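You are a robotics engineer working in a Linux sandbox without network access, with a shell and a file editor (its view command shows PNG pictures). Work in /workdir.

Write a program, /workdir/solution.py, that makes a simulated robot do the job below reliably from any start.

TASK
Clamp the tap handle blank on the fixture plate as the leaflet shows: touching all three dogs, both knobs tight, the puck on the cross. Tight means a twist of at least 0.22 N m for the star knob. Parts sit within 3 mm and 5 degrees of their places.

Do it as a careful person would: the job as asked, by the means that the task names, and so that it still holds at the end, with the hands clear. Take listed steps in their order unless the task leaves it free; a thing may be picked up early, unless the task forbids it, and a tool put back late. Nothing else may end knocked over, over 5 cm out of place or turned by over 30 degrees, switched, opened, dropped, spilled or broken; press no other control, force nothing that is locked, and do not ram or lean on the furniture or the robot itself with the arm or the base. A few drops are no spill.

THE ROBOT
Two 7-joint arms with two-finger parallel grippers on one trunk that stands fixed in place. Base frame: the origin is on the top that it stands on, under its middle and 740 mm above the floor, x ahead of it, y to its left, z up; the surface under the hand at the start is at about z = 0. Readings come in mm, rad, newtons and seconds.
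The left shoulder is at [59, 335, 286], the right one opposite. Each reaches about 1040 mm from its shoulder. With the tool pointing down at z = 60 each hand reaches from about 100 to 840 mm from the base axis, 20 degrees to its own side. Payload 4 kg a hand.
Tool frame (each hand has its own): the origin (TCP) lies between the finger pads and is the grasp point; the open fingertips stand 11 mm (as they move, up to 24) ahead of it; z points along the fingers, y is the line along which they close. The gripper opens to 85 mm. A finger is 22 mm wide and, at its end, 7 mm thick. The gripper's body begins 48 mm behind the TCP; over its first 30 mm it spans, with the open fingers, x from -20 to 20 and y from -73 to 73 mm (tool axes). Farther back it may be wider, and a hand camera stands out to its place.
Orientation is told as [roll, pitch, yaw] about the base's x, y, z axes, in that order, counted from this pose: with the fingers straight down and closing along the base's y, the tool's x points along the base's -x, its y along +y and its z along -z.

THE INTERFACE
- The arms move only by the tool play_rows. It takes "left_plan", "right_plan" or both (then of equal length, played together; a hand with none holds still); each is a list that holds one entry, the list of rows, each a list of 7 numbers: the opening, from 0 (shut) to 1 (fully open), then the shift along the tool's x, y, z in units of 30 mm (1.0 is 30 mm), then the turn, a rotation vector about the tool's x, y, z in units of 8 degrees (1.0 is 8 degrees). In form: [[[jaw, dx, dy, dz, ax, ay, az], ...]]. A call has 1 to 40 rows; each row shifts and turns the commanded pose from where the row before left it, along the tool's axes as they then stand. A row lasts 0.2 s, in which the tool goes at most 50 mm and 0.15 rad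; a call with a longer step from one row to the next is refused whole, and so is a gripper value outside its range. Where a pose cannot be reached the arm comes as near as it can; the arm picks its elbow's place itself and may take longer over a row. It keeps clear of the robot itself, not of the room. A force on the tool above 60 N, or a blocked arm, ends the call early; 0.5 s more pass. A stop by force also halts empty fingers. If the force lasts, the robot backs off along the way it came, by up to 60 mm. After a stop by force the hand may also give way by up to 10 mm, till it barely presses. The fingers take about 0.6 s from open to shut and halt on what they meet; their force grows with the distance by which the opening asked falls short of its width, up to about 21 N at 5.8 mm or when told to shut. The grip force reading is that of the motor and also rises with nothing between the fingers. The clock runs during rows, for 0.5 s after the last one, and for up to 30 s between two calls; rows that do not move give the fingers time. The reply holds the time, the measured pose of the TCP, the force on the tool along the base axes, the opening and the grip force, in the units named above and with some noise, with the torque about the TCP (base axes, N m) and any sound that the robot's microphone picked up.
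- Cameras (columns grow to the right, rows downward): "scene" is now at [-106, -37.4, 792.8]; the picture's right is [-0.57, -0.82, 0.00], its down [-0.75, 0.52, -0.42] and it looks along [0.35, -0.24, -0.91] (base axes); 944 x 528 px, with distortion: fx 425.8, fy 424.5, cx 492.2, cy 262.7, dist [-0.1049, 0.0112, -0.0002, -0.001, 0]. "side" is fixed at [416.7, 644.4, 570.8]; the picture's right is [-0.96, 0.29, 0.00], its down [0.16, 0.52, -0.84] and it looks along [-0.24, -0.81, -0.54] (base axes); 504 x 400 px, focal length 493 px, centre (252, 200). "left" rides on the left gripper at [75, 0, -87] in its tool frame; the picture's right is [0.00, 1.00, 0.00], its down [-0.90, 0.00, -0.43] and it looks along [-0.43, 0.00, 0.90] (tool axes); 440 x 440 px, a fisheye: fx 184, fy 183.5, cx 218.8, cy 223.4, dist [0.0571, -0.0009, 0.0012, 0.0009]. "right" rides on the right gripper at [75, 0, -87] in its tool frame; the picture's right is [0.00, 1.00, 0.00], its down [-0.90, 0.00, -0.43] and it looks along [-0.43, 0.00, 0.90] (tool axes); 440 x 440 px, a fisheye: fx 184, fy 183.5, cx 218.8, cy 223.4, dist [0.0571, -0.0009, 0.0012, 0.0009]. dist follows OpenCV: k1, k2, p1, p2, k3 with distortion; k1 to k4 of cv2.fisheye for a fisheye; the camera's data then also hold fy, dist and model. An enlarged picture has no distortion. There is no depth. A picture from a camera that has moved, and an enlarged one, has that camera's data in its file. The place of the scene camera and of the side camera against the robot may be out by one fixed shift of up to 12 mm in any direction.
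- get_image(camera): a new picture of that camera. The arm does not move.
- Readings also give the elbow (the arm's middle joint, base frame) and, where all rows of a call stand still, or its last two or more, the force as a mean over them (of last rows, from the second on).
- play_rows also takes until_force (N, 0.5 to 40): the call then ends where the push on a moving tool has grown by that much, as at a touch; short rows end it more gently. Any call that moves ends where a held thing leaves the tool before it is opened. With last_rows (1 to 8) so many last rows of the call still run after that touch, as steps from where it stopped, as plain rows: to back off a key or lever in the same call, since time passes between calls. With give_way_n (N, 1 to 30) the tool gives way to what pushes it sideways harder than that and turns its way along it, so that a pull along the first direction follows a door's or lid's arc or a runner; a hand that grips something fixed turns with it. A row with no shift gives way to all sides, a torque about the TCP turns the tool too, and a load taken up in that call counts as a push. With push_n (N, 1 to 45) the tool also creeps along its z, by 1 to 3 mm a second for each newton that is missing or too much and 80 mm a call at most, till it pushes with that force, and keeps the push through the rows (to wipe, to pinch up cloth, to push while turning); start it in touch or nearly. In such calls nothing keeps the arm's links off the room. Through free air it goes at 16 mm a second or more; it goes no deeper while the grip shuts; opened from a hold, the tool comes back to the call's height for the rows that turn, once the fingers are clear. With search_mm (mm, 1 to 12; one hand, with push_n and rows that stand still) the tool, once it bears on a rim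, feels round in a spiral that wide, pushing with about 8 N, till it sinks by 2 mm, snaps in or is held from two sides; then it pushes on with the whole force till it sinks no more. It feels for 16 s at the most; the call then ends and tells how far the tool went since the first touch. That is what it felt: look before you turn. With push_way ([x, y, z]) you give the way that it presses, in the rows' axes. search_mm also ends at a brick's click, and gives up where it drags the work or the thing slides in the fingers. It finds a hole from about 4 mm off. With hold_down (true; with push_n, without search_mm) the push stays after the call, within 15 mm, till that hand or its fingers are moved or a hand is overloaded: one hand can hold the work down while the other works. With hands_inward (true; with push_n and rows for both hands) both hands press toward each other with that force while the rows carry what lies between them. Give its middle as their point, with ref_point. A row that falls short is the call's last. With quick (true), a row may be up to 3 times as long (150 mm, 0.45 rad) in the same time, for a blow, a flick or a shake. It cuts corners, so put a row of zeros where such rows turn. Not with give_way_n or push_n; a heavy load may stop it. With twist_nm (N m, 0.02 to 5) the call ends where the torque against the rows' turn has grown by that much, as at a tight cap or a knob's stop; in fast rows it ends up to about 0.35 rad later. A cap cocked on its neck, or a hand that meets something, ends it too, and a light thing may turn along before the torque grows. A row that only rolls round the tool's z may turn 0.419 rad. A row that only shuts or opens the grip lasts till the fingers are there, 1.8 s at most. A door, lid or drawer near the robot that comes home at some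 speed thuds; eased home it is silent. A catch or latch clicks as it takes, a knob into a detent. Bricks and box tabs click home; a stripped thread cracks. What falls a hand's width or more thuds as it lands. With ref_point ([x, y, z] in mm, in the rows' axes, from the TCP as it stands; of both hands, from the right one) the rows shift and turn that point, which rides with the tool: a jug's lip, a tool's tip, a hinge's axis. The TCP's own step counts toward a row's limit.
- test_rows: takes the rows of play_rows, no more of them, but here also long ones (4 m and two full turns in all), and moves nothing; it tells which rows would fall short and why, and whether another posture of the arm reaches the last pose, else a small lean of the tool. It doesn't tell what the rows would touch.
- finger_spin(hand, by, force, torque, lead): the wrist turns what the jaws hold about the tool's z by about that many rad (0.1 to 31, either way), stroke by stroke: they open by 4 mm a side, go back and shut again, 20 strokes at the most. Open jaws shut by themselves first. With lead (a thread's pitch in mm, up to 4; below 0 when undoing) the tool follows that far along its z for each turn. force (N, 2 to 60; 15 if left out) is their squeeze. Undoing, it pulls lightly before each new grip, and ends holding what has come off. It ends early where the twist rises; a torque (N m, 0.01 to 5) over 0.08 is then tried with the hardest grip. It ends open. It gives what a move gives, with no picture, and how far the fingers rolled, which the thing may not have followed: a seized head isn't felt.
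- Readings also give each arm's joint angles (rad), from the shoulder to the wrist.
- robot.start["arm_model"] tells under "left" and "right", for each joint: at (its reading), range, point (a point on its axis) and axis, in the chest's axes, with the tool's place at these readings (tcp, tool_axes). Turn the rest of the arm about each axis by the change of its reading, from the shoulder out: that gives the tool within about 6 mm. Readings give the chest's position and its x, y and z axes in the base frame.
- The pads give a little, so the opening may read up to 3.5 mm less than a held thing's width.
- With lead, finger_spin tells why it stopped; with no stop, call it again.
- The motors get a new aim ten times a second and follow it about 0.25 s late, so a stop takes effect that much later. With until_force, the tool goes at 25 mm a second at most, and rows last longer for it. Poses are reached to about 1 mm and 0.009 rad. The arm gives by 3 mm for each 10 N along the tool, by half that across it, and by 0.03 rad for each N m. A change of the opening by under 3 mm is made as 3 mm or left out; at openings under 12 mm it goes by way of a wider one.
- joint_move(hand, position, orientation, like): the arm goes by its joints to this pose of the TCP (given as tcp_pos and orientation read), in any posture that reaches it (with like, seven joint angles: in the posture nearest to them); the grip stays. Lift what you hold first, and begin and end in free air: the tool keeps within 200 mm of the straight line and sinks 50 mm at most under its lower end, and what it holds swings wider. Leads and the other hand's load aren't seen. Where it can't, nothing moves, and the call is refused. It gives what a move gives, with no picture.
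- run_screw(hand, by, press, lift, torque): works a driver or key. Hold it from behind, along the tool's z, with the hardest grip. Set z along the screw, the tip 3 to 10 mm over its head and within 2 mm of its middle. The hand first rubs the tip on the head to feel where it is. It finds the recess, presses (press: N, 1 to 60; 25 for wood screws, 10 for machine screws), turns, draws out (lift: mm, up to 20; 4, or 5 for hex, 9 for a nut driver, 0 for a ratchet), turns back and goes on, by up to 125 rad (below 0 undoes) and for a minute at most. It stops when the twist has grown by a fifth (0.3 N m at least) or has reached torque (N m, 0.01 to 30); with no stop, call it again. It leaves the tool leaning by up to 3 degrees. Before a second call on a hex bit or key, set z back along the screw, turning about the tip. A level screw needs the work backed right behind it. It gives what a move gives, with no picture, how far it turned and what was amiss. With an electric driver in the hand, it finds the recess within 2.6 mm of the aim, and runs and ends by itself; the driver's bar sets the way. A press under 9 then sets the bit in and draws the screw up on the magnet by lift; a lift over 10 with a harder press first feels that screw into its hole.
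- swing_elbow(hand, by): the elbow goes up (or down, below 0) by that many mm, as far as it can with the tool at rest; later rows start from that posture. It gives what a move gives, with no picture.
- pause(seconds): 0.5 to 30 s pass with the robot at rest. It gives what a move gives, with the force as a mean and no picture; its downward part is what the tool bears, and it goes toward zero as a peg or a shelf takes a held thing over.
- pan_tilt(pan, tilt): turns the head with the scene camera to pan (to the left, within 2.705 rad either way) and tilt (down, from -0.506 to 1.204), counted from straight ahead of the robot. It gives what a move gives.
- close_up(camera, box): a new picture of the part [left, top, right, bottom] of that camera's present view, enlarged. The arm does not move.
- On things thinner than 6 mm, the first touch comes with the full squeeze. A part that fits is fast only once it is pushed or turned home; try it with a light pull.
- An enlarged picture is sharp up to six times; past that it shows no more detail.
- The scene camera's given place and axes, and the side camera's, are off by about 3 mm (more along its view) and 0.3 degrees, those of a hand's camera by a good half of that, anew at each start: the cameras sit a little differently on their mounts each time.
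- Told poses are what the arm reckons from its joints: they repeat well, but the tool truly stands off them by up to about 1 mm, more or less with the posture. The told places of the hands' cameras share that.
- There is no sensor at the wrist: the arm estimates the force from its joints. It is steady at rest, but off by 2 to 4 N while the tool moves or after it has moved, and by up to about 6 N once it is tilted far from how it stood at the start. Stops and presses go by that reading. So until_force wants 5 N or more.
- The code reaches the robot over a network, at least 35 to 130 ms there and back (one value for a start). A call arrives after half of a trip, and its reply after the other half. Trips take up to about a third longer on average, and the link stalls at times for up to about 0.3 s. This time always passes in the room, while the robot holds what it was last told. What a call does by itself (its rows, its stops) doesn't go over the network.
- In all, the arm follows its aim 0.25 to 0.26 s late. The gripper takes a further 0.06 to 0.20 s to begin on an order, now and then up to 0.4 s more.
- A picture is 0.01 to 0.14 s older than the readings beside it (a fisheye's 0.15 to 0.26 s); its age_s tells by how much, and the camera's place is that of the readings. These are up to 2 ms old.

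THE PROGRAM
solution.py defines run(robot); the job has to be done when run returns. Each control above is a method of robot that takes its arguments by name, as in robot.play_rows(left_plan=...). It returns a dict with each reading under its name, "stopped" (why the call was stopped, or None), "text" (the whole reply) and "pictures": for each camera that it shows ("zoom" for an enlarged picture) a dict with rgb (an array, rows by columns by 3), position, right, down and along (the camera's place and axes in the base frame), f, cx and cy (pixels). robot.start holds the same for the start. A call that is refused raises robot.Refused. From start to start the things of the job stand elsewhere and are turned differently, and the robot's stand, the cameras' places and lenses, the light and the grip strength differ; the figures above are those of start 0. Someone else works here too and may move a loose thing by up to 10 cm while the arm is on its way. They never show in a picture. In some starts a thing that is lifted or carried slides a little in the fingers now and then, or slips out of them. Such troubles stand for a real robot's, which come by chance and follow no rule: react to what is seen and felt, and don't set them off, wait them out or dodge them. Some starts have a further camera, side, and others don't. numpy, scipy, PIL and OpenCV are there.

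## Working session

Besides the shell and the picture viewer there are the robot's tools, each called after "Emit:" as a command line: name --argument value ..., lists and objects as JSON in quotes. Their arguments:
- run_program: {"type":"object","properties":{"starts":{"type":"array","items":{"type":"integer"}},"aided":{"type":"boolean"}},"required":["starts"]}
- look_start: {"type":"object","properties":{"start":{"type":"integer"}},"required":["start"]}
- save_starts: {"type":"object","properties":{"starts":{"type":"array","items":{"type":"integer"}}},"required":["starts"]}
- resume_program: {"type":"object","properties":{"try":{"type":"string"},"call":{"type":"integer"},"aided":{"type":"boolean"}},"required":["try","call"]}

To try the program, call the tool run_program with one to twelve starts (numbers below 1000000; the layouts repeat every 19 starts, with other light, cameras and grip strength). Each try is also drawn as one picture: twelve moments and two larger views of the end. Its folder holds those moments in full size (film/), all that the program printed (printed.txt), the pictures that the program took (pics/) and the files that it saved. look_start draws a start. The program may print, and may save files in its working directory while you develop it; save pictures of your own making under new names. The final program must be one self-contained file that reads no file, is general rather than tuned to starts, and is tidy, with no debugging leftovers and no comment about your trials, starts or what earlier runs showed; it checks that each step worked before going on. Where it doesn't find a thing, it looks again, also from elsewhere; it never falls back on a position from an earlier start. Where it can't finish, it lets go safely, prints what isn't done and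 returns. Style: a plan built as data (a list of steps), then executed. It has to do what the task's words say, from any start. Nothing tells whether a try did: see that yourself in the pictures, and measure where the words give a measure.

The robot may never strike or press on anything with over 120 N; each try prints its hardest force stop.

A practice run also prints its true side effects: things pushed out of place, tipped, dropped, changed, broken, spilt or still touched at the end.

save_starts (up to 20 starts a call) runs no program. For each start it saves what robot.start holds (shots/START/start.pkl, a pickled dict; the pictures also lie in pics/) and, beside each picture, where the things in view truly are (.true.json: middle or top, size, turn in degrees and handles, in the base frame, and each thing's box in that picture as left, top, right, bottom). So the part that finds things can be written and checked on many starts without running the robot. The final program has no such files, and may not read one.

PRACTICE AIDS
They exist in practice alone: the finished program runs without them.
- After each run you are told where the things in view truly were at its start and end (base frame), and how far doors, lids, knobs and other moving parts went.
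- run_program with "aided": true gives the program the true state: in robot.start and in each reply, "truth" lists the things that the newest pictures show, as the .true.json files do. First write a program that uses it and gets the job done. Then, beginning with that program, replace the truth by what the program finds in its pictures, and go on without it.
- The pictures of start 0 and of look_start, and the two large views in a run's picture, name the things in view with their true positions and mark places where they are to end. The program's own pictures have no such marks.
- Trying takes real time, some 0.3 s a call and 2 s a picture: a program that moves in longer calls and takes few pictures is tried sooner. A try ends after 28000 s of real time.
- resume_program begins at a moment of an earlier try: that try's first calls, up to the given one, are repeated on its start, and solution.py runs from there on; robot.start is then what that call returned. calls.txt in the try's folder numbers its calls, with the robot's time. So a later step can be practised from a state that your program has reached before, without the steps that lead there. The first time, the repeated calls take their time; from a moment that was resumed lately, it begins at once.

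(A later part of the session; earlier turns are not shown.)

```bash
cd /workdir; ls; ls dev src runs; wc -l src/*.py; cat src/p8*.py
```

```text
dev
pics
runs
shots
solution.py
src
start0
dev:
__pycache__
adhoc.py
base.py
build.sh
c1.py
calib.pkl
data.py
deploy.sh
e1.py
e2.py
e3.py
e4.py
e5.py
e6.py
e7.py
e8.py
e9.py
ed.py
harness.py
kin0.py
lg.sh
mkworlds.py
mont.py
o0.txt
o1.txt
ov.py
pic.py
small.pkl
sol.py
t1.py
t10.py
t11.py
t12.py
t13.py
t14.py
t2.py
t3.py
t4.py
t5.py
t6.py
t7.py
t8.py
t9.py
td.py
tp.py
tq.py
tr.py
truth.py
vt.py
worlds0.pkl
worlds1.pkl

runs:
002_start0
003_start7
004_start0
005_start2
006_start16
007_start16
008_start16
009_start16
010_start16
011_start16
012_start16
013_start16
014_start19
015_start19
015_start21
016_start21
017_start38
017_start39
017_start40
017_start41
017_start42
017_start43
017_start44
017_start45
017_start46
017_start47
019_start40
019_start48
019_start49
019_start50
019_start51
019_start52
019_start53
019_start54
019_start55
019_start56
020_start16
020_start9
021_start16
021_start4
021_start6
021_start9
022_start57
022_start58
022_start59
022_start60
022_start62
022_start64
022_start65
022_start67
022_start71
022_start75
023_start65
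024_start65
025_start65
026_start65

src:
p1_geometry.py
p2_shapes.py
p3_arm.py
p4_camera.py
p5_vision.py
p6_grips.py
p7_cell.py
p8_work.py
p9_plan.py
   96 src/p1_geometry.py
  231 src/p2_shapes.py
  241 src/p3_arm.py
   46 src/p4_camera.py
  389 src/p5_vision.py
  185 src/p6_grips.py
  234 src/p7_cell.py
  408 src/p8_work.py
   46 src/p9_plan.py
 1876 total
# ---------------------------------------------------------------- the steps of the job

@dataclass(frozen=True, eq=False)
class Step:
    """What to do, with which kind of thing, and where: in the plate's frame, whose z = 0 is the table."""
    action: str
    kind: str
    place: tuple = (0, 0, 0)
    heading: float = 0.0

    @property
    def pose(self):
        return shift(*self.place) @ turn(Z, self.heading)

    def __str__(self):
        return f'{self.action} the {self.kind} at {self.place[:2]}'


ENTRY = {'dog': 13.5, 'post': 13.5, 'bar': 20.0}  # how far a part slides into its hole or onto its stud
SHORT_OF_DOGS = shift(6, -4)  # where long parts are set down, to be pushed home afterwards
PLAY = {'strip': 25, 'blank': 25, 'puck': 1.8}  # how far from its place a part may be seen; 6 in a hole or on a stud
MAX_GAP = 0.5  # between the blank and a dog
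FLUSH = PLATE_TOP + 3  # the height of fingertips that bear on both the strip and the blank
SHOVES = [((-125, 18), 0), ((24, -27.5), 90), ((125, 0), 180)]  # where on a long part, and toward which heading
STUD_TOP, THREAD_PITCH = 70.0, 1.25
KNOB_DROP = 4.5  # a knob that catches on its stud while it is held jolts the plate, so it is let go of just above
SNUG_TWIST, FINAL_TWIST = 0.25, 0.4  # N m
PARKING_SPOTS = [(22.5, -42.5), (-22.5, -42.5), (0, -55), (22.5, -76), (-22.5, -76), (135, -42.5), (-135, -42.5)]
PARKING_RESTS = {  # pegs are laid down; a puck or knob that is let go of at a slant falls upright
    'dog': attitudes((90,), 45), 'post': attitudes((90,), 45), 'bar': turn(Z, np.array([0, 180, 90, 270.0])),
    'puck': attitudes((0, 20, 38, 55, 90), 90), 'knob': attitudes((0, 20, 38, 55, 90), 90),
}


class Worker:
    """Carries the steps out. Whether a part is in its place is always judged by where it was last seen."""

    def __init__(self, cell, plan):
        self.cell, self.world, self.plan = cell, cell.world, plan
        self.scout = Scout(cell)
        self.finished = set()  # the steps whose result can't be told from a part's place
        self.tries = Counter()

    # the state of the job

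    def place_of(self, step):
        return self.world.plate.pose @ step.pose

    def occupant(self, step):
        """The part that sits at a step's place, or None."""
        for thing in self.world.all(step.kind):
            x, y, z = origin(inverse(self.place_of(step)) @ thing.pose)
            askew = apart(alike(thing.kind, thing.pose), self.place_of(step))[1].min()
            if np.hypot(x, y) < PLAY.get(step.kind, 6) and -3.5 < z < (10.5 if step.kind == 'knob' else 3.5) \
                    and tilt(thing.pose) < (8 if step.kind == 'dog' else 4) and (is_round(step.kind) or askew < 13):
                return thing
        return None

    def open_places(self, kind):
        return [step for step in self.plan if (step.action, step.kind) == ('put', kind) and not self.is_done(step)]

    def loose(self):
        placed = [self.occupant(step) for step in self.plan if step.action == 'put']
        return [thing for thing in self.world.things if thing.kind in PARTS and thing not in placed]

    def is_done(self, step):
        return self.occupant(step) is not None if step.action == 'put' else step in self.finished

    def gaps(self, step):
        """How far the blank is from each of the three dogs."""
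        dog_steps = [other for other in self.plan if other.kind == 'dog']
        for dog_step in dog_steps:
            self.occupant(dog_step).pose = self.place_of(dog_step)
        return np.array([self.scout.gap(self.occupant(step), self.occupant(dog_step)) for dog_step in dog_steps])

    # handling

    def approach(self, move):
        """Brings the fingers down at a thing, after a last look at it; tells the pose that they are meant to have."""
        arm, thing = move.arm, move.thing
        grip = inverse(thing.pose) @ move.start @ move.grip
        self.cell.make_way_for(arm)
        arm.opening = move.opening
        arm.travel(backed_off(thing.pose @ grip, arm.balls()))
        if thing is self.world.plate:
            self.scout.follow_plate(arm.camera.look(origin(thing.pose @ grip), 110))
        else:
            self.last_look(arm.camera, thing)
        goal = thing.pose @ grip
        if arm.feel(goal @ shift(z=-25)) > 4 or arm.feel(goal) > 3:
            if thing.kind in PARTS:
                self.world.forget(thing)
            arm.fail(goal, f'the fingers met something on their way to the {thing.kind}')
        return goal

    def last_look(self, camera, thing):
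        before, along = thing.centre, thing.pose[:3, 0]
        toward_end = np.sign((origin(camera.pose) - before) @ along) * max(0, SOLIDS[thing.kind][0].half_x - 60)
        self.scout.review(camera.look(before + toward_end * along, close_half_width(thing.kind) - abs(toward_end) / 2), thing)
        if self.world.lost or norm(thing.centre - before) > 3.5:
            raise Trouble(f'something has moved at the {thing.kind}')

    def reach(self, grips):
        """Brings the fingers of a hand down at a point of the plate; tells the arm and the pose it is meant to have."""
        plate = self.world.plate
        move = cheapest(plan_move(arm, plate, grips, room=0) for arm in self.cell.arms_for(origin(plate.pose @ grips.tools[0])))
        if move is None:
            raise Trouble('there is no room for the fingers on the plate')
        return move.arm, self.approach(move)

    def shove(self, step, spot, facing):
        """Pushes the strip and what lies on it with the edge of the shut fingers, to a little past their place."""
        thing, place, way = self.occupant(step), self.place_of(step), turn(Z, facing)[:3, 0]
        off = origin(inverse(place) @ thing.pose @ shift(*spot) - shift(*spot))
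        stroke = 7 + max(0, -off @ way)
        start = np.r_[np.add(step.place[:2], spot), FLUSH] - (11 + stroke) * way
        arm, pose = self.reach(grips_at(start, facing))
        arm.feel(shift(*(stroke + 2) * place[:3, :3] @ way) @ pose, force=8)
        thing.pose = place @ shift(*(off - (off @ way) * way))
        arm.go(pose)
        self.withdraw(arm)

    def pinch(self, point, facing, width):
        """Shuts the fingers at a point of the plate and opens them again, which squares what lies between them."""
        arm, pose = self.reach(grips_at(point, facing, width, width + 22))
        arm.settle(pose)
        arm.set_opening(0)
        squared = abs(arm.width - width) < 4
        arm.set_opening(width + 12)
        self.withdraw(arm)
        if not squared:
            raise Trouble('the fingers did not close on what they were to square')

    def shut_on(self, move):
        arm = move.arm
        arm.set_opening(0)
        if not (move.grips.width - 4.5 if move.grips.exact else 6) < arm.width < move.grips.width + 4.5:
            arm.fail(arm.pose, f'the fingers closed to {arm.width:.0f} mm, which is not the width of the {move.thing.kind}')

    def pick(self, move):
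        arm, thing = move.arm, move.thing
        start = inverse(thing.pose) @ move.start
        self.approach(move)
        x, _, z = origin(inverse(arm.pose) @ thing.pose @ start) - origin(inverse(move.grip))
        self.world.forget(thing)
        self.shut_on(move)
        self.world.lost.remove(thing)
        self.finished -= {step for step in self.finished if (step.action, step.kind) == ('snug', thing.kind)}
        arm.held, arm.hold, arm.held_width = thing, shift(x, 0, z) @ inverse(move.grip), move.grips.width
        if arm.feel(shift(z=15) @ arm.pose, force=12) > 5:
            arm.give_up_load()
            arm.fail(arm.pose, f'the {thing.kind} is stuck')
        arm.go(shift(z=max(15, HIGH - lowest(arm.pose, arm.balls()))) @ arm.pose)

    def check_hold(self, arm):
        """Looks whether the load has slid or turned in the fingers."""
        kind, tool = arm.held.kind, arm.pose
        resting = Thing(kind, tool @ arm.hold)
        point = origin(tool @ shift(x=100, z=15)) if kind in ('strip', 'blank') else resting.centre
        views = [arm.camera.look(point, min(70, EXTENT[kind] + 5))]
        freedom = np.zeros((4, 6))
        freedom[:3, :3], freedom[3, 3:] = tool[:3, :3].T, tool[:3, 1]
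        rated = []
        for drop, swing, turns in [(0, 0, False), *itertools.product((0, 4, 8), (0, -12, 12), [True])]:
            pose = shift(z=-drop) @ tool @ shift(z=15) @ turn(Y, swing) @ shift(z=-15) @ arm.hold
            thing = fit(Thing(kind, pose), views, freedom[:3 + turns], reaches=WIDE_REACHES[2:])
            rated.append((support(thing, views)[0] * (1 if turns else 1.2), thing))
        score, thing = max(rated, key=lambda item: item[0])
        aside = (thing.centre - resting.centre) @ tool[:3, 1]
        hold = shift(y=-aside) @ inverse(tool) @ thing.pose
        distance, degrees = apart(hold, arm.hold)
        if score > 0.3 and (distance > 4 or degrees > 3):
            arm.hold = hold

    def aim(self, arm, target, entry=0):
        """Carries the load to right above the target; tells the tool's pose that brings it there."""
        plate, balls = self.world.plate, arm.balls()
        on_plate = inverse(plate.pose) @ target
        goal = target @ inverse(arm.hold)
        arm.travel(shift(z=max(entry + 15, HIGH - lowest(goal, balls))) @ goal)
        self.check_hold(arm)
        view = arm.camera.look(origin(target), 110)
        view.cover_things([Thing(arm.held.kind, arm.pose @ arm.hold)])
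        self.scout.follow_plate(view)
        goal = plate.pose @ on_plate @ inverse(arm.hold)
        arm.go(shift(z=origin(arm.pose - goal)[2]) @ goal)
        return goal

    def lower(self, arm, target, entry=0):
        """Carries the load over the target and lowers it; tells how far above the target it came to rest."""
        goal = self.aim(arm, target, entry)
        if arm.feel(shift(z=entry + 6) @ goal) < 4:
            arm.go(shift(z=entry + 4) @ goal)
            arm.feel(goal, beyond=-4 * Z, force=6)
        return origin(arm.pose - goal)[2]

    def feel_for_hole(self, arm):
        """Presses down and feels round till the load sinks; tells how far it sank."""
        before = arm.pose
        arm.play([arm.row()] * 3, push_n=10, search_mm=4, push_way=arm.own_axes(-Z))
        return origin(before - arm.pose)[2]

    def seat(self, arm, target):
        """Brings the load to where it can be let go of at the target; tells whether it got there."""
        if arm.held.kind == 'knob':
            goal = self.aim(arm, shift(z=KNOB_DROP) @ target)
            if arm.feel(goal) < 2.5:
                arm.settle(goal)
            return apart(arm.pose, goal)[0] < 4
        entry = ENTRY.get(arm.held.kind, 0)
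        left = self.lower(arm, target, entry)
        if entry and 3 < left < entry + 5:
            left -= self.feel_for_hole(arm)
        return left < max(4, entry - 6)

    def release(self, arm, drop=0.0):
        """Lets go of the load, draws the hand back and looks at where the thing has come to lie."""
        thing = arm.give_up_load()
        thing.pose = shift(z=-drop) @ thing.pose
        arm.set_opening(arm.held_width + FINGER_ROOM)
        self.withdraw(arm)
        if self.scout.inspect(levelled(thing) if tilt(thing.pose) < 10 else thing, expected=tilt(thing.pose) < 10):
            self.world.lost.remove(thing)

    def withdraw(self, arm):
        if lowest(arm.pose, arm.balls()) < HIGH - 5:
            arm.go(arm.pose @ shift(z=-20), backed_off(arm.pose, arm.balls()))

    def target_of(self, step):
        """Where a step's part is set down."""
        if step.kind == 'knob':
            return shift(z=STUD_TOP - 1 - step.place[2]) @ self.place_of(step)
        return self.place_of(step) @ SHORT_OF_DOGS if step.kind in ('strip', 'blank') else self.place_of(step)

    def direct_move(self, thing, step):
        """A move that brings a part straight to its place; a knob is held upright, so that it can be turned."""
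        grips, roll = (grips_across('knob', 0), 120) if thing.kind == 'knob' else (grips_across(thing.kind), 0)
        target = self.target_of(step)
        arms = self.cell.arms_for((thing.centre + origin(target)) / 2)
        return cheapest(plan_move(arm, thing, grips, target, roll=roll) for arm in arms)

    def is_free(self, kind, pose, things, room):
        balls = carry_balls(pose, balls_of(kind))
        return (World(things).distance_to_things(balls[:, :3]) - balls[:, 3]).min() > room

    def parking_poses(self, thing):
        """Poses in which a part can be left on free spots of the plate, the best first."""
        others = [other for other in self.world.things if other is not thing and other is not self.world.plate]
        rims = np.vstack([rim for solid in SOLIDS[thing.kind] for rim in rims_of(solid)])
        for rest in PARKING_RESTS.get(thing.kind, ()):
            rest = rest @ shift(*-Thing(thing.kind, np.eye(4)).centre)
            rest = shift(z=PLATE_TOP - carry(rest, rims)[:, 2].min()) @ rest
            poses = (self.world.plate.pose @ shift(*spot) @ rest for spot in PARKING_SPOTS)
            yield from itertools.islice((pose for pose in poses if self.is_free(thing.kind, pose, others, 12)), 2)

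    def parking_move(self, thing, askew):
        """A move that leaves a part where it is easier to take for its own step; or None."""
        step = self.open_places(thing.kind)[0]
        takes = sorted(((move.cost, arm, grips) for arm in self.cell.arms for grips in all_grips(thing.kind, askew)
                        if (move := plan_move(arm, thing, grips))), key=lambda take: take[0])
        fallback = None
        for pose in self.parking_poses(thing) if takes else ():
            onward = self.direct_move(Thing(thing.kind, pose), step) if tilt(pose) < 1 or thing.kind in ENTRY else True
            if onward or fallback is None:
                move = cheapest((plan_move(arm, thing, grips, pose) for _, arm, grips in takes), takes[0][0] + 5)
                if move and onward:
                    return move
                fallback = fallback or move
        return fallback

    def choose(self, things, step):
        """The move for a step; of the last two parts of a kind it leaves one that can be brought to the other place."""
        moves = (self.direct_move(thing, step) for thing in sorted(things, key=lambda thing: round(tilt(thing.pose) / 20)))
        if len(things) == 2 and step.kind in ('bar', 'knob'):
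            moves = list(moves)
            for move in filter(None, moves):
                other = things[things[0] is move.thing]
                move.cost += 10 * (self.direct_move(other, self.open_places(step.kind)[1]) is None)
        return cheapest(moves)

    def park_one(self, things):
        """Moves the first of these things that can be moved to a parking spot."""
        move = next(filter(None, (self.parking_move(thing, askew) for askew in (False, True) for thing in things)), None)
        if move is None:
            self.world.forget(things[0])
            raise Trouble(f'there is no way to take the {things[0].kind}')
        self.pick(move)
        self.lower(move.arm, move.target)
        self.release(move.arm)

    # actions

    def survey(self, step):
        self.scout.survey(pan=(-0.1, 0.15, -0.35)[self.tries[step] % 3])
        self.finished.add(step)

    def put(self, step):
        loose = self.loose()
        things = [thing for thing in loose if thing.kind == step.kind]
        in_the_way = [thing for thing in loose if thing not in things
                      and not self.is_free(step.kind, self.target_of(step), [thing], 5)]
        if in_the_way:
            return self.park_one(in_the_way)
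        move = self.choose(things, step)
        if move is None:
            near = [other for other in loose if min(norm(other.centre - thing.centre) for thing in things) < 70]
            return self.park_one(sorted(near, key=lambda thing: thing.kind != step.kind))
        arm = move.arm
        self.pick(move)
        for _ in range(3):
            if self.seat(arm, move.target):
                return self.release(arm, KNOB_DROP * (step.kind == 'knob'))
            arm.go(shift(z=max(5, HIGH - lowest(arm.pose, arm.balls()))) @ arm.pose)
        arm.fail(arm.pose, f'the {step.kind} does not go into its place')

    def snug(self, step):
        """Looks whether a long part is at the dogs, and pushes it there if it is not.

        The dogs sit loosely and would lean if the blank were pushed against them. The strip meets them at their feet,
        so the fingers always bear on both parts, and leave the blank flush with the strip.
        """
        leeway = 0.1 * self.tries[step]
        near = self.scout.locate(self.occupant(step), step.pose)[0] < 1.5 + 2 * leeway
        wide = near and step.kind == 'blank' and self.gaps(step) > MAX_GAP + leeway
        if near and not np.any(wide):
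            return self.finished.add(step)
        for spot, facing in SHOVES if near and wide[0] and leeway else SHOVES[1:]:
            self.shove(step, spot, facing)
        self.pinch((22, step.place[1] + 1.2, FLUSH), 90, WIDTHS[step.kind])

    def square(self, step):
        """Looks whether a bar lies square to the blank, and turns it by its heel if it does not."""
        if self.scout.locate(self.occupant(step), step.pose)[1] < 2.5:
            return self.finished.add(step)
        self.pinch(origin(step.pose @ shift(-44, 0, 2)), 0, WIDTHS['bar'])

    def look_again(self, thing, expected):
        self.world.things.remove(thing)
        found = self.scout.inspect(Thing(thing.kind, expected), expected=True)
        if not found:
            self.world.lost.append(thing)
        return found

    def tighten(self, step):
        """Screws a knob down, stroke by stroke, till it takes the twist."""
        knob = self.occupant(step)
        for stroke in (240, 180, 120, 60):
            if move := cheapest(plan_move(arm, knob, grips_across('knob', 0), room=13, roll=stroke)
                                for arm in self.cell.arms_for(knob.centre)):
                break
        else:
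            raise Trouble('there is no room to turn the knob')
        arm, tight = move.arm, False
        self.approach(move)
        first = heading(arm.pose)

        def turned():
            return (first - heading(arm.pose) + 30) % 360 - 30

        for _ in range(12 * 360 // stroke):
            self.shut_on(move)
            if arm.roll(stroke - turned(), THREAD_PITCH, twist_nm=SNUG_TWIST):
                arm.set_opening(move.opening)
                self.shut_on(move)
                tight = 'torque' in (arm.roll(30, THREAD_PITCH, step=1.2, twist_nm=FINAL_TWIST) or '')
            arm.set_opening(move.opening)
            if tight:
                break
            arm.roll(-60 * ((turned() + 5) // 60))
        expected = shift(*origin(self.place_of(step))) @ turn(Z, heading(arm.pose @ inverse(move.grip)))
        self.withdraw(arm)
        knob = self.look_again(knob, expected)
        if not (tight and knob and abs(origin(knob.pose - expected)[2]) < 3):
            raise Trouble('the knob is not tight on its bar')
        self.finished.add(step)

    def check(self, step):
        """Draws the hands clear and looks once more at all the parts."""
        _, views = self.scout.overview()
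        for thing in [thing for thing in self.world.things if thing.kind in PARTS]:
            score, share = support(thing, views, self.world)
            if share > 0.6 and score < 0.15:
                self.world.forget(thing)
        if not self.world.lost:
            self.finished.add(step)

    def recover(self):
        """After trouble: sets down what is held, opens the fingers and draws the hands back."""
        for arm in self.cell.arms:
            if arm.held:
                self.put_aside(arm)
            elif arm.opening == 0:
                arm.set_opening(arm.width + FINGER_ROOM)
            self.withdraw(arm)

    def put_aside(self, arm):
        thing = arm.held
        if lowest(arm.pose, arm.balls()) > HIGH - 25:
            grips = Grips(arm.held_width, inverse(arm.hold)[None], np.zeros(1))
            poses = itertools.chain(self.parking_poses(thing), [thing.pose])
            move = next(filter(None, (plan_move(arm, thing, grips, pose) for pose in poses)), None)
            if move:
                self.lower(arm, move.target)
            else:
                arm.feel(shift(z=-lowest(arm.pose, arm.balls())) @ arm.pose)
        self.release(arm)
```

```bash
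cd /workdir; cat src/p9*.py; cat dev/harness.py; cat dev/build.sh dev/deploy.sh dev/lg.sh
```

```text
# ---------------------------------------------------------------- the plan

STOCK_PLACE = (-2.4, 34.9)  # the middle of a long part that touches all three dogs
PLAN = [
    Step('survey', 'plate'),
    *(Step('put', 'dog', (*hole, 18)) for hole in ((-135, 25), (-45, 70), (90, 70))),
    Step('put', 'strip', (*STOCK_PLACE, 18)),
    Step('snug', 'strip', (*STOCK_PLACE, 18)),
    Step('put', 'blank', (*STOCK_PLACE, 26)),
    Step('snug', 'blank', (*STOCK_PLACE, 26)),
    *(Step('put', 'post', (u, -65, 18)) for u, _ in STUDS),
    *(Step('put', 'bar', (*stud, 50), heading=90) for stud in STUDS),
    *(Step('put', 'knob', (*stud, 62)) for stud in STUDS),
    Step('snug', 'blank', (*STOCK_PLACE, 26)),
    *(Step('square', 'bar', (*stud, 50), heading=90) for stud in STUDS),
    *(Step('tighten', 'knob', (*stud, 62)) for stud in STUDS),
    Step('put', 'puck', (*STOCK_PLACE, 50)),
    Step('check', 'plate'),
]
MAX_TRIES = 12


def run(robot):
    worker = Worker(Cell(robot), PLAN)
    troubles = (Trouble, robot.Refused)

    def undone():
        return [step for step in PLAN if not worker.is_done(step)]

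    while undone() and max(worker.tries.values(), default=0) < MAX_TRIES:
        step = undone()[0]
        try:
            worker.recover()
            if step.action != 'survey':
                worker.scout.take_stock()
                step = undone()[0]
            getattr(worker, step.action)(step)
        except troubles as trouble:
            print(f'Trouble with "{step}": {trouble}')
        worker.tries[step] += 1
    try:
        worker.recover()
        worker.cell.make_way_for(None)
    except troubles as trouble:
        print(f'Trouble on the way to rest: {trouble}')
    print('Not done: ' + '; '.join(map(str, undone())) if undone() else 'The blank is clamped.')


# ======================= development harness (not part of the final program)
import builtins, time, traceback, pickle, resource
np.set_printoptions(precision=1, suppress=True, linewidth=220)
_logf = open('log.txt', 'a')
_S = dict(t=0, truth=[], n=0, pics=0, fmax=0)
def log(*a): builtins.print(f"[{_S['t']:6.1f} c{_S['n']}]", *a, file=_logf, flush=True)
def print(*a):
    log('PRINT', *a); builtins.print(f"{_S['t']:.0f}s", str(a[0])[:200])
_NAMES={'fixture plate':'plate','brass stop dog':'dog','fiberboard spoil strip':'strip','walnut tap handle blank':'blank','touch-off puck':'puck','heel post':'post','clamp bar':'bar','star knob':'knob','fixture leaflet':'leaflet','pin board':'board'}
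_ZC=dict(dog=4.25,post=9.25,knob=11.5,puck=8,strip=4,blank=12,bar=6,plate=35,board=14,leaflet=0)
def _mid(t): return carry(t.pose, np.array([[-4.5*(t.kind=='bar'),0,_ZC[t.kind]]]))[0]
def _true(t):
    c=[x for x in _S['truth'] if _NAMES.get(x['name'])==t.kind]
    if not c: return 'no truth'
    x=min(c,key=lambda x:norm(np.array(x['centre'])-_mid(t)))
    return f"err {_mid(t)-x['centre']} trueT{x['tilt']} yaw{x['yaw']}"
def _d(t): return f"{t.kind} {_mid(t)} T{tilt(t.pose):.1f} h{heading(t.pose):.1f}"
class _Proxy:
    def __init__(s, r): s.r=r; s.start=r.start; s.Refused=r.Refused
    def __getattr__(s, name):
        f=getattr(s.r,name)
        def g(**k):
            r=f(**k); _S['n']+=1; _S['t']=r.get('time_s',_S['t'])
            if r.get('truth') is not None: _S['truth']=r['truth']
            if name=='swing_elbow': log('   SWING',k,np.array(r[k['hand']+'_joint angles']),np.array(r[k['hand']+'_elbow']),np.array(r[k['hand']+'_tcp_pos']),r['stopped'])
            if name=='close_up': _S['pics']+=1; log('   pic',_S['pics'],k)
            for h in('left','right'):
                if h+'_plan' in k:
                    rows=k[h+'_plan'][0]; F=np.array(r[h+'_wrist_force'])
                    snd={a:b for a,b in r.items() if any(w in a for w in('sound','hear','micro'))}
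                    if 'left the tool' in (r['stopped'] or ''): log('SLIP',r['text'][:120],list(r),[(x['name'],x['centre'],x['tilt']) for x in _S['truth']][:0])
                    log('   ',h[0].upper(),len(rows),'jaw',round(rows[-1][0]*85),{a:(np.round(b,2).tolist() if isinstance(b,list) else b) for a,b in k.items() if 'plan' not in a} or '','->',np.array(r[h+'_tcp_pos']),np.degrees(r[h+'_orientation']),'F',F,'Tz',r[h+'_ft_torque'][2],'w',r[h+'_width'],'j',np.array(r[h+'_joint angles']),(r['stopped'] or '')[:150],snd or '')
                    if snd and any(snd.values()): _S.setdefault('sounds',[]).append((round(_S['t']),*snd.values()))
            return r
        return g
def _wrap(cls,name,pre=None,post=None):
    f=getattr(cls,name) if cls else globals()[name]
    def g(*a,**k):
        x=pre(*a,**k) if pre else None
        r=f(*a,**k)
        if post: post(r,x,*a,**k)
        return r
    if cls: setattr(cls,name,g)
    else: globals()[name]=g
def _dump(w):
    c=w.cell
    d=dict(things=[(t.kind,t.pose) for t in w.world.things],area=w.world.area,fin=[i for i,s in enumerate(PLAN) if s in w.finished],start=_S['start'],
        cams=[(k.mount,k.correction) for k in (c.arms[0].camera,c.arms[1].camera,c.scene)],open=[a.opening for a in c.arms])
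    _S.setdefault('states',{})[_S['n']]=d; pickle.dump(_S['states'],open('states.pkl','wb'))
def _stock():
    return ' '.join(f"{_NAMES[x['name']]}{[int(c) for c in x['centre']]}y{x['yaw']:.0f}t{x['tilt']}".replace(', ',',') for x in _S['truth'] if _NAMES.get(x['name']) in('dog','blank','strip','plate'))
for _a in('survey','put','snug','square','tighten','check'):
    _wrap(Worker,_a,lambda s,step:(_dump(s),log('STEP',step,'cpu',round(time.process_time()))))
_wrap(Worker,'shove',lambda s,st,sp,f:log(' SHOVE',sp,f),lambda r,x,*a:log(' SHOVED',_stock()))
_wrap(Worker,'pinch',lambda s,p,f,w:log(' PINCH',p,f),lambda r,x,*a:log(' PINCHED',_stock()))
_wrap(Worker,'seat',None,lambda r,x,s,arm,t:log(' SEAT',r,arm.held.kind,_true(Thing(arm.held.kind,arm.pose@arm.hold))))
_wrap(Scout,'locate',lambda *a:_S.__setitem__('sups',[]),lambda r,x,s,t,p:log(' LOCATE',t.kind,'off',origin(inverse(s.world.plate.pose@p)@t.pose)[:2],round(r[1],1),_true(t),_S['sups'],'pic',_S['pics']))
_wrap(Worker,'check',lambda s,st:s.gaps([x for x in PLAN if x.kind=='blank'][0]))
_wrap(Worker,'pick',lambda s,m:log(' PICK',m.arm.side,_d(m.thing),'cost',round(m.cost,1),'width',round(m.grips.width,1),'lean',round(angle((m.start@m.grip)[:3,2],-Z)),round(angle((m.target@m.grip)[:3,2],-Z)),'to',origin(m.target)))
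_wrap(Worker,'park_one',lambda s,t:log(' PARK',[_d(x) for x in t]))
_wrap(Worker,'put_aside',lambda s,a:log(' PUT ASIDE'))
def _hold(r,old,s,arm):
    t=Thing(arm.held.kind,arm.pose@arm.hold); ch=arm.hold@inverse(old); o=Thing(t.kind,arm.pose@old)
    log(' HOLD',t.kind,'shift',(t.centre-o.centre)@arm.pose[:3,:3],'turn',np.degrees(rotation_between(np.eye(4),ch)),'| old',_true(o),'| new',_true(t),'sup',_S['sups'][0],max(_S['sups'][1:]),'pic',_S['pics'])
_wrap(Worker,'check_hold',lambda s,arm:(_S.__setitem__('sups',[]),arm.hold.copy())[1],_hold)
_wrap(None,'support',None,lambda r,x,t,*a:_S.setdefault('sups',[]).append(round(float(r[0]),2)))
_wrap(Worker,'lower',lambda s,*a:s.world.plate.pose.copy(),lambda r,x,s,*a:log(' LOWER left',round(r,1),'plate moved',origin(s.world.plate.pose-x)[:2],round(heading(s.world.plate.pose)-heading(x),2)))
_wrap(Worker,'feel_for_hole',None,lambda r,x,*a:log(' SEARCH sank',round(r,1)))
_wrap(Worker,'gaps',None,lambda r,x,s,st:log(' GAPS',st.kind,r.round(2).tolist(),'pic',_S['pics'],'dog tilts',[_true(s.occupant(d))[-20:].split('trueT')[-1].split()[0] for d in PLAN if d.kind=='dog']))
_wrap(None,'identify',None,lambda r,x,*a:log('  identify',round(r[0],2),_d(r[1])))
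_wrap(Scout,'inspect',lambda s,g,**k:(log(' INSPECT',_d(g),k),_S.__setitem__('sups',[]))[0],lambda r,x,*a,**k:log('  found',_d(r),_true(r),_S['sups'][:1]) if r else log('  NOT found'))
_wrap(Scout,'review',lambda s,v,t:(_S.__setitem__('sups',[]),t.centre)[1],lambda r,x,s,v,t:log(' REVIEW',t.kind,'moved',t.centre-x,_true(t),_S['sups'],'lost',[_d(q) for q in s.world.lost]))
_wrap(Scout,'find_fixture',None,lambda r,x,s,k,w,sh:log(' FIXTURE',_d(r),_true(r)))
_wrap(Scout,'survey',None,lambda r,x,s,**k:log(' SURVEY',[(_d(t),_true(t)) for t in s.world.things]))
_wrap(Scout,'overview',lambda *a,**k:log(' OVERVIEW'))
_wrap(Scout,'hand_view',lambda s,p,h,**k:log(' HANDVIEW',p,h))
_run=run
def run(robot):
    t0=time.time()
    proxy=_Proxy(robot)
    if 'arm_model' in robot.start: _S['start']={k:v for k,v in robot.start.items() if k!='truth'}
    else: exec(open('/workdir/dev/resume.py').read(),globals()); _resume(proxy)
    try: _run(proxy)
    except BaseException:
        log(traceback.format_exc()); builtins.print(traceback.format_exc()[-900:])
    builtins.print(f"sim {_S['t']:.0f}s real {time.time()-t0:.0f}s cpu {time.process_time():.0f}s calls {_S['n']} pics {_S['pics']} mem {resource.getrusage(0).ru_maxrss//1024}",_S.get('sounds',''))
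#!/bin/bash
cd /workdir; cat src/p[0-9]_*.py > dev/sol.py
#!/bin/bash
cd /workdir; dev/build.sh; cat dev/sol.py dev/harness.py > solution.py; python -c "import ast;ast.parse(open('solution.py').read())"; python -m pyflakes dev/sol.py 2>/dev/null
#!/bin/bash
# lg.sh run start from to  : log lines between two sim times
awk -v a=$3 -v b=$4 '{t=substr($0,2,6)+0} t>=a&&t<=b' /workdir/runs/$1_start$2/log.txt | grep -v '  pic' | sed -e "s/stopped in row \([0-9]*\) ([a-z]* hand): /STOP\1 /; s/the force on the tool changed.*/force/; s/the torque grew.*/torque/; s/it sank and bears.*/sank/; s/{'until_force': \([0-9.]*\)}/UF\1/; s/  */ /g; s/\[ /[/g; s/ \]/]/g; s/0\.0, //g" | cut -c1-${5:-200}
```

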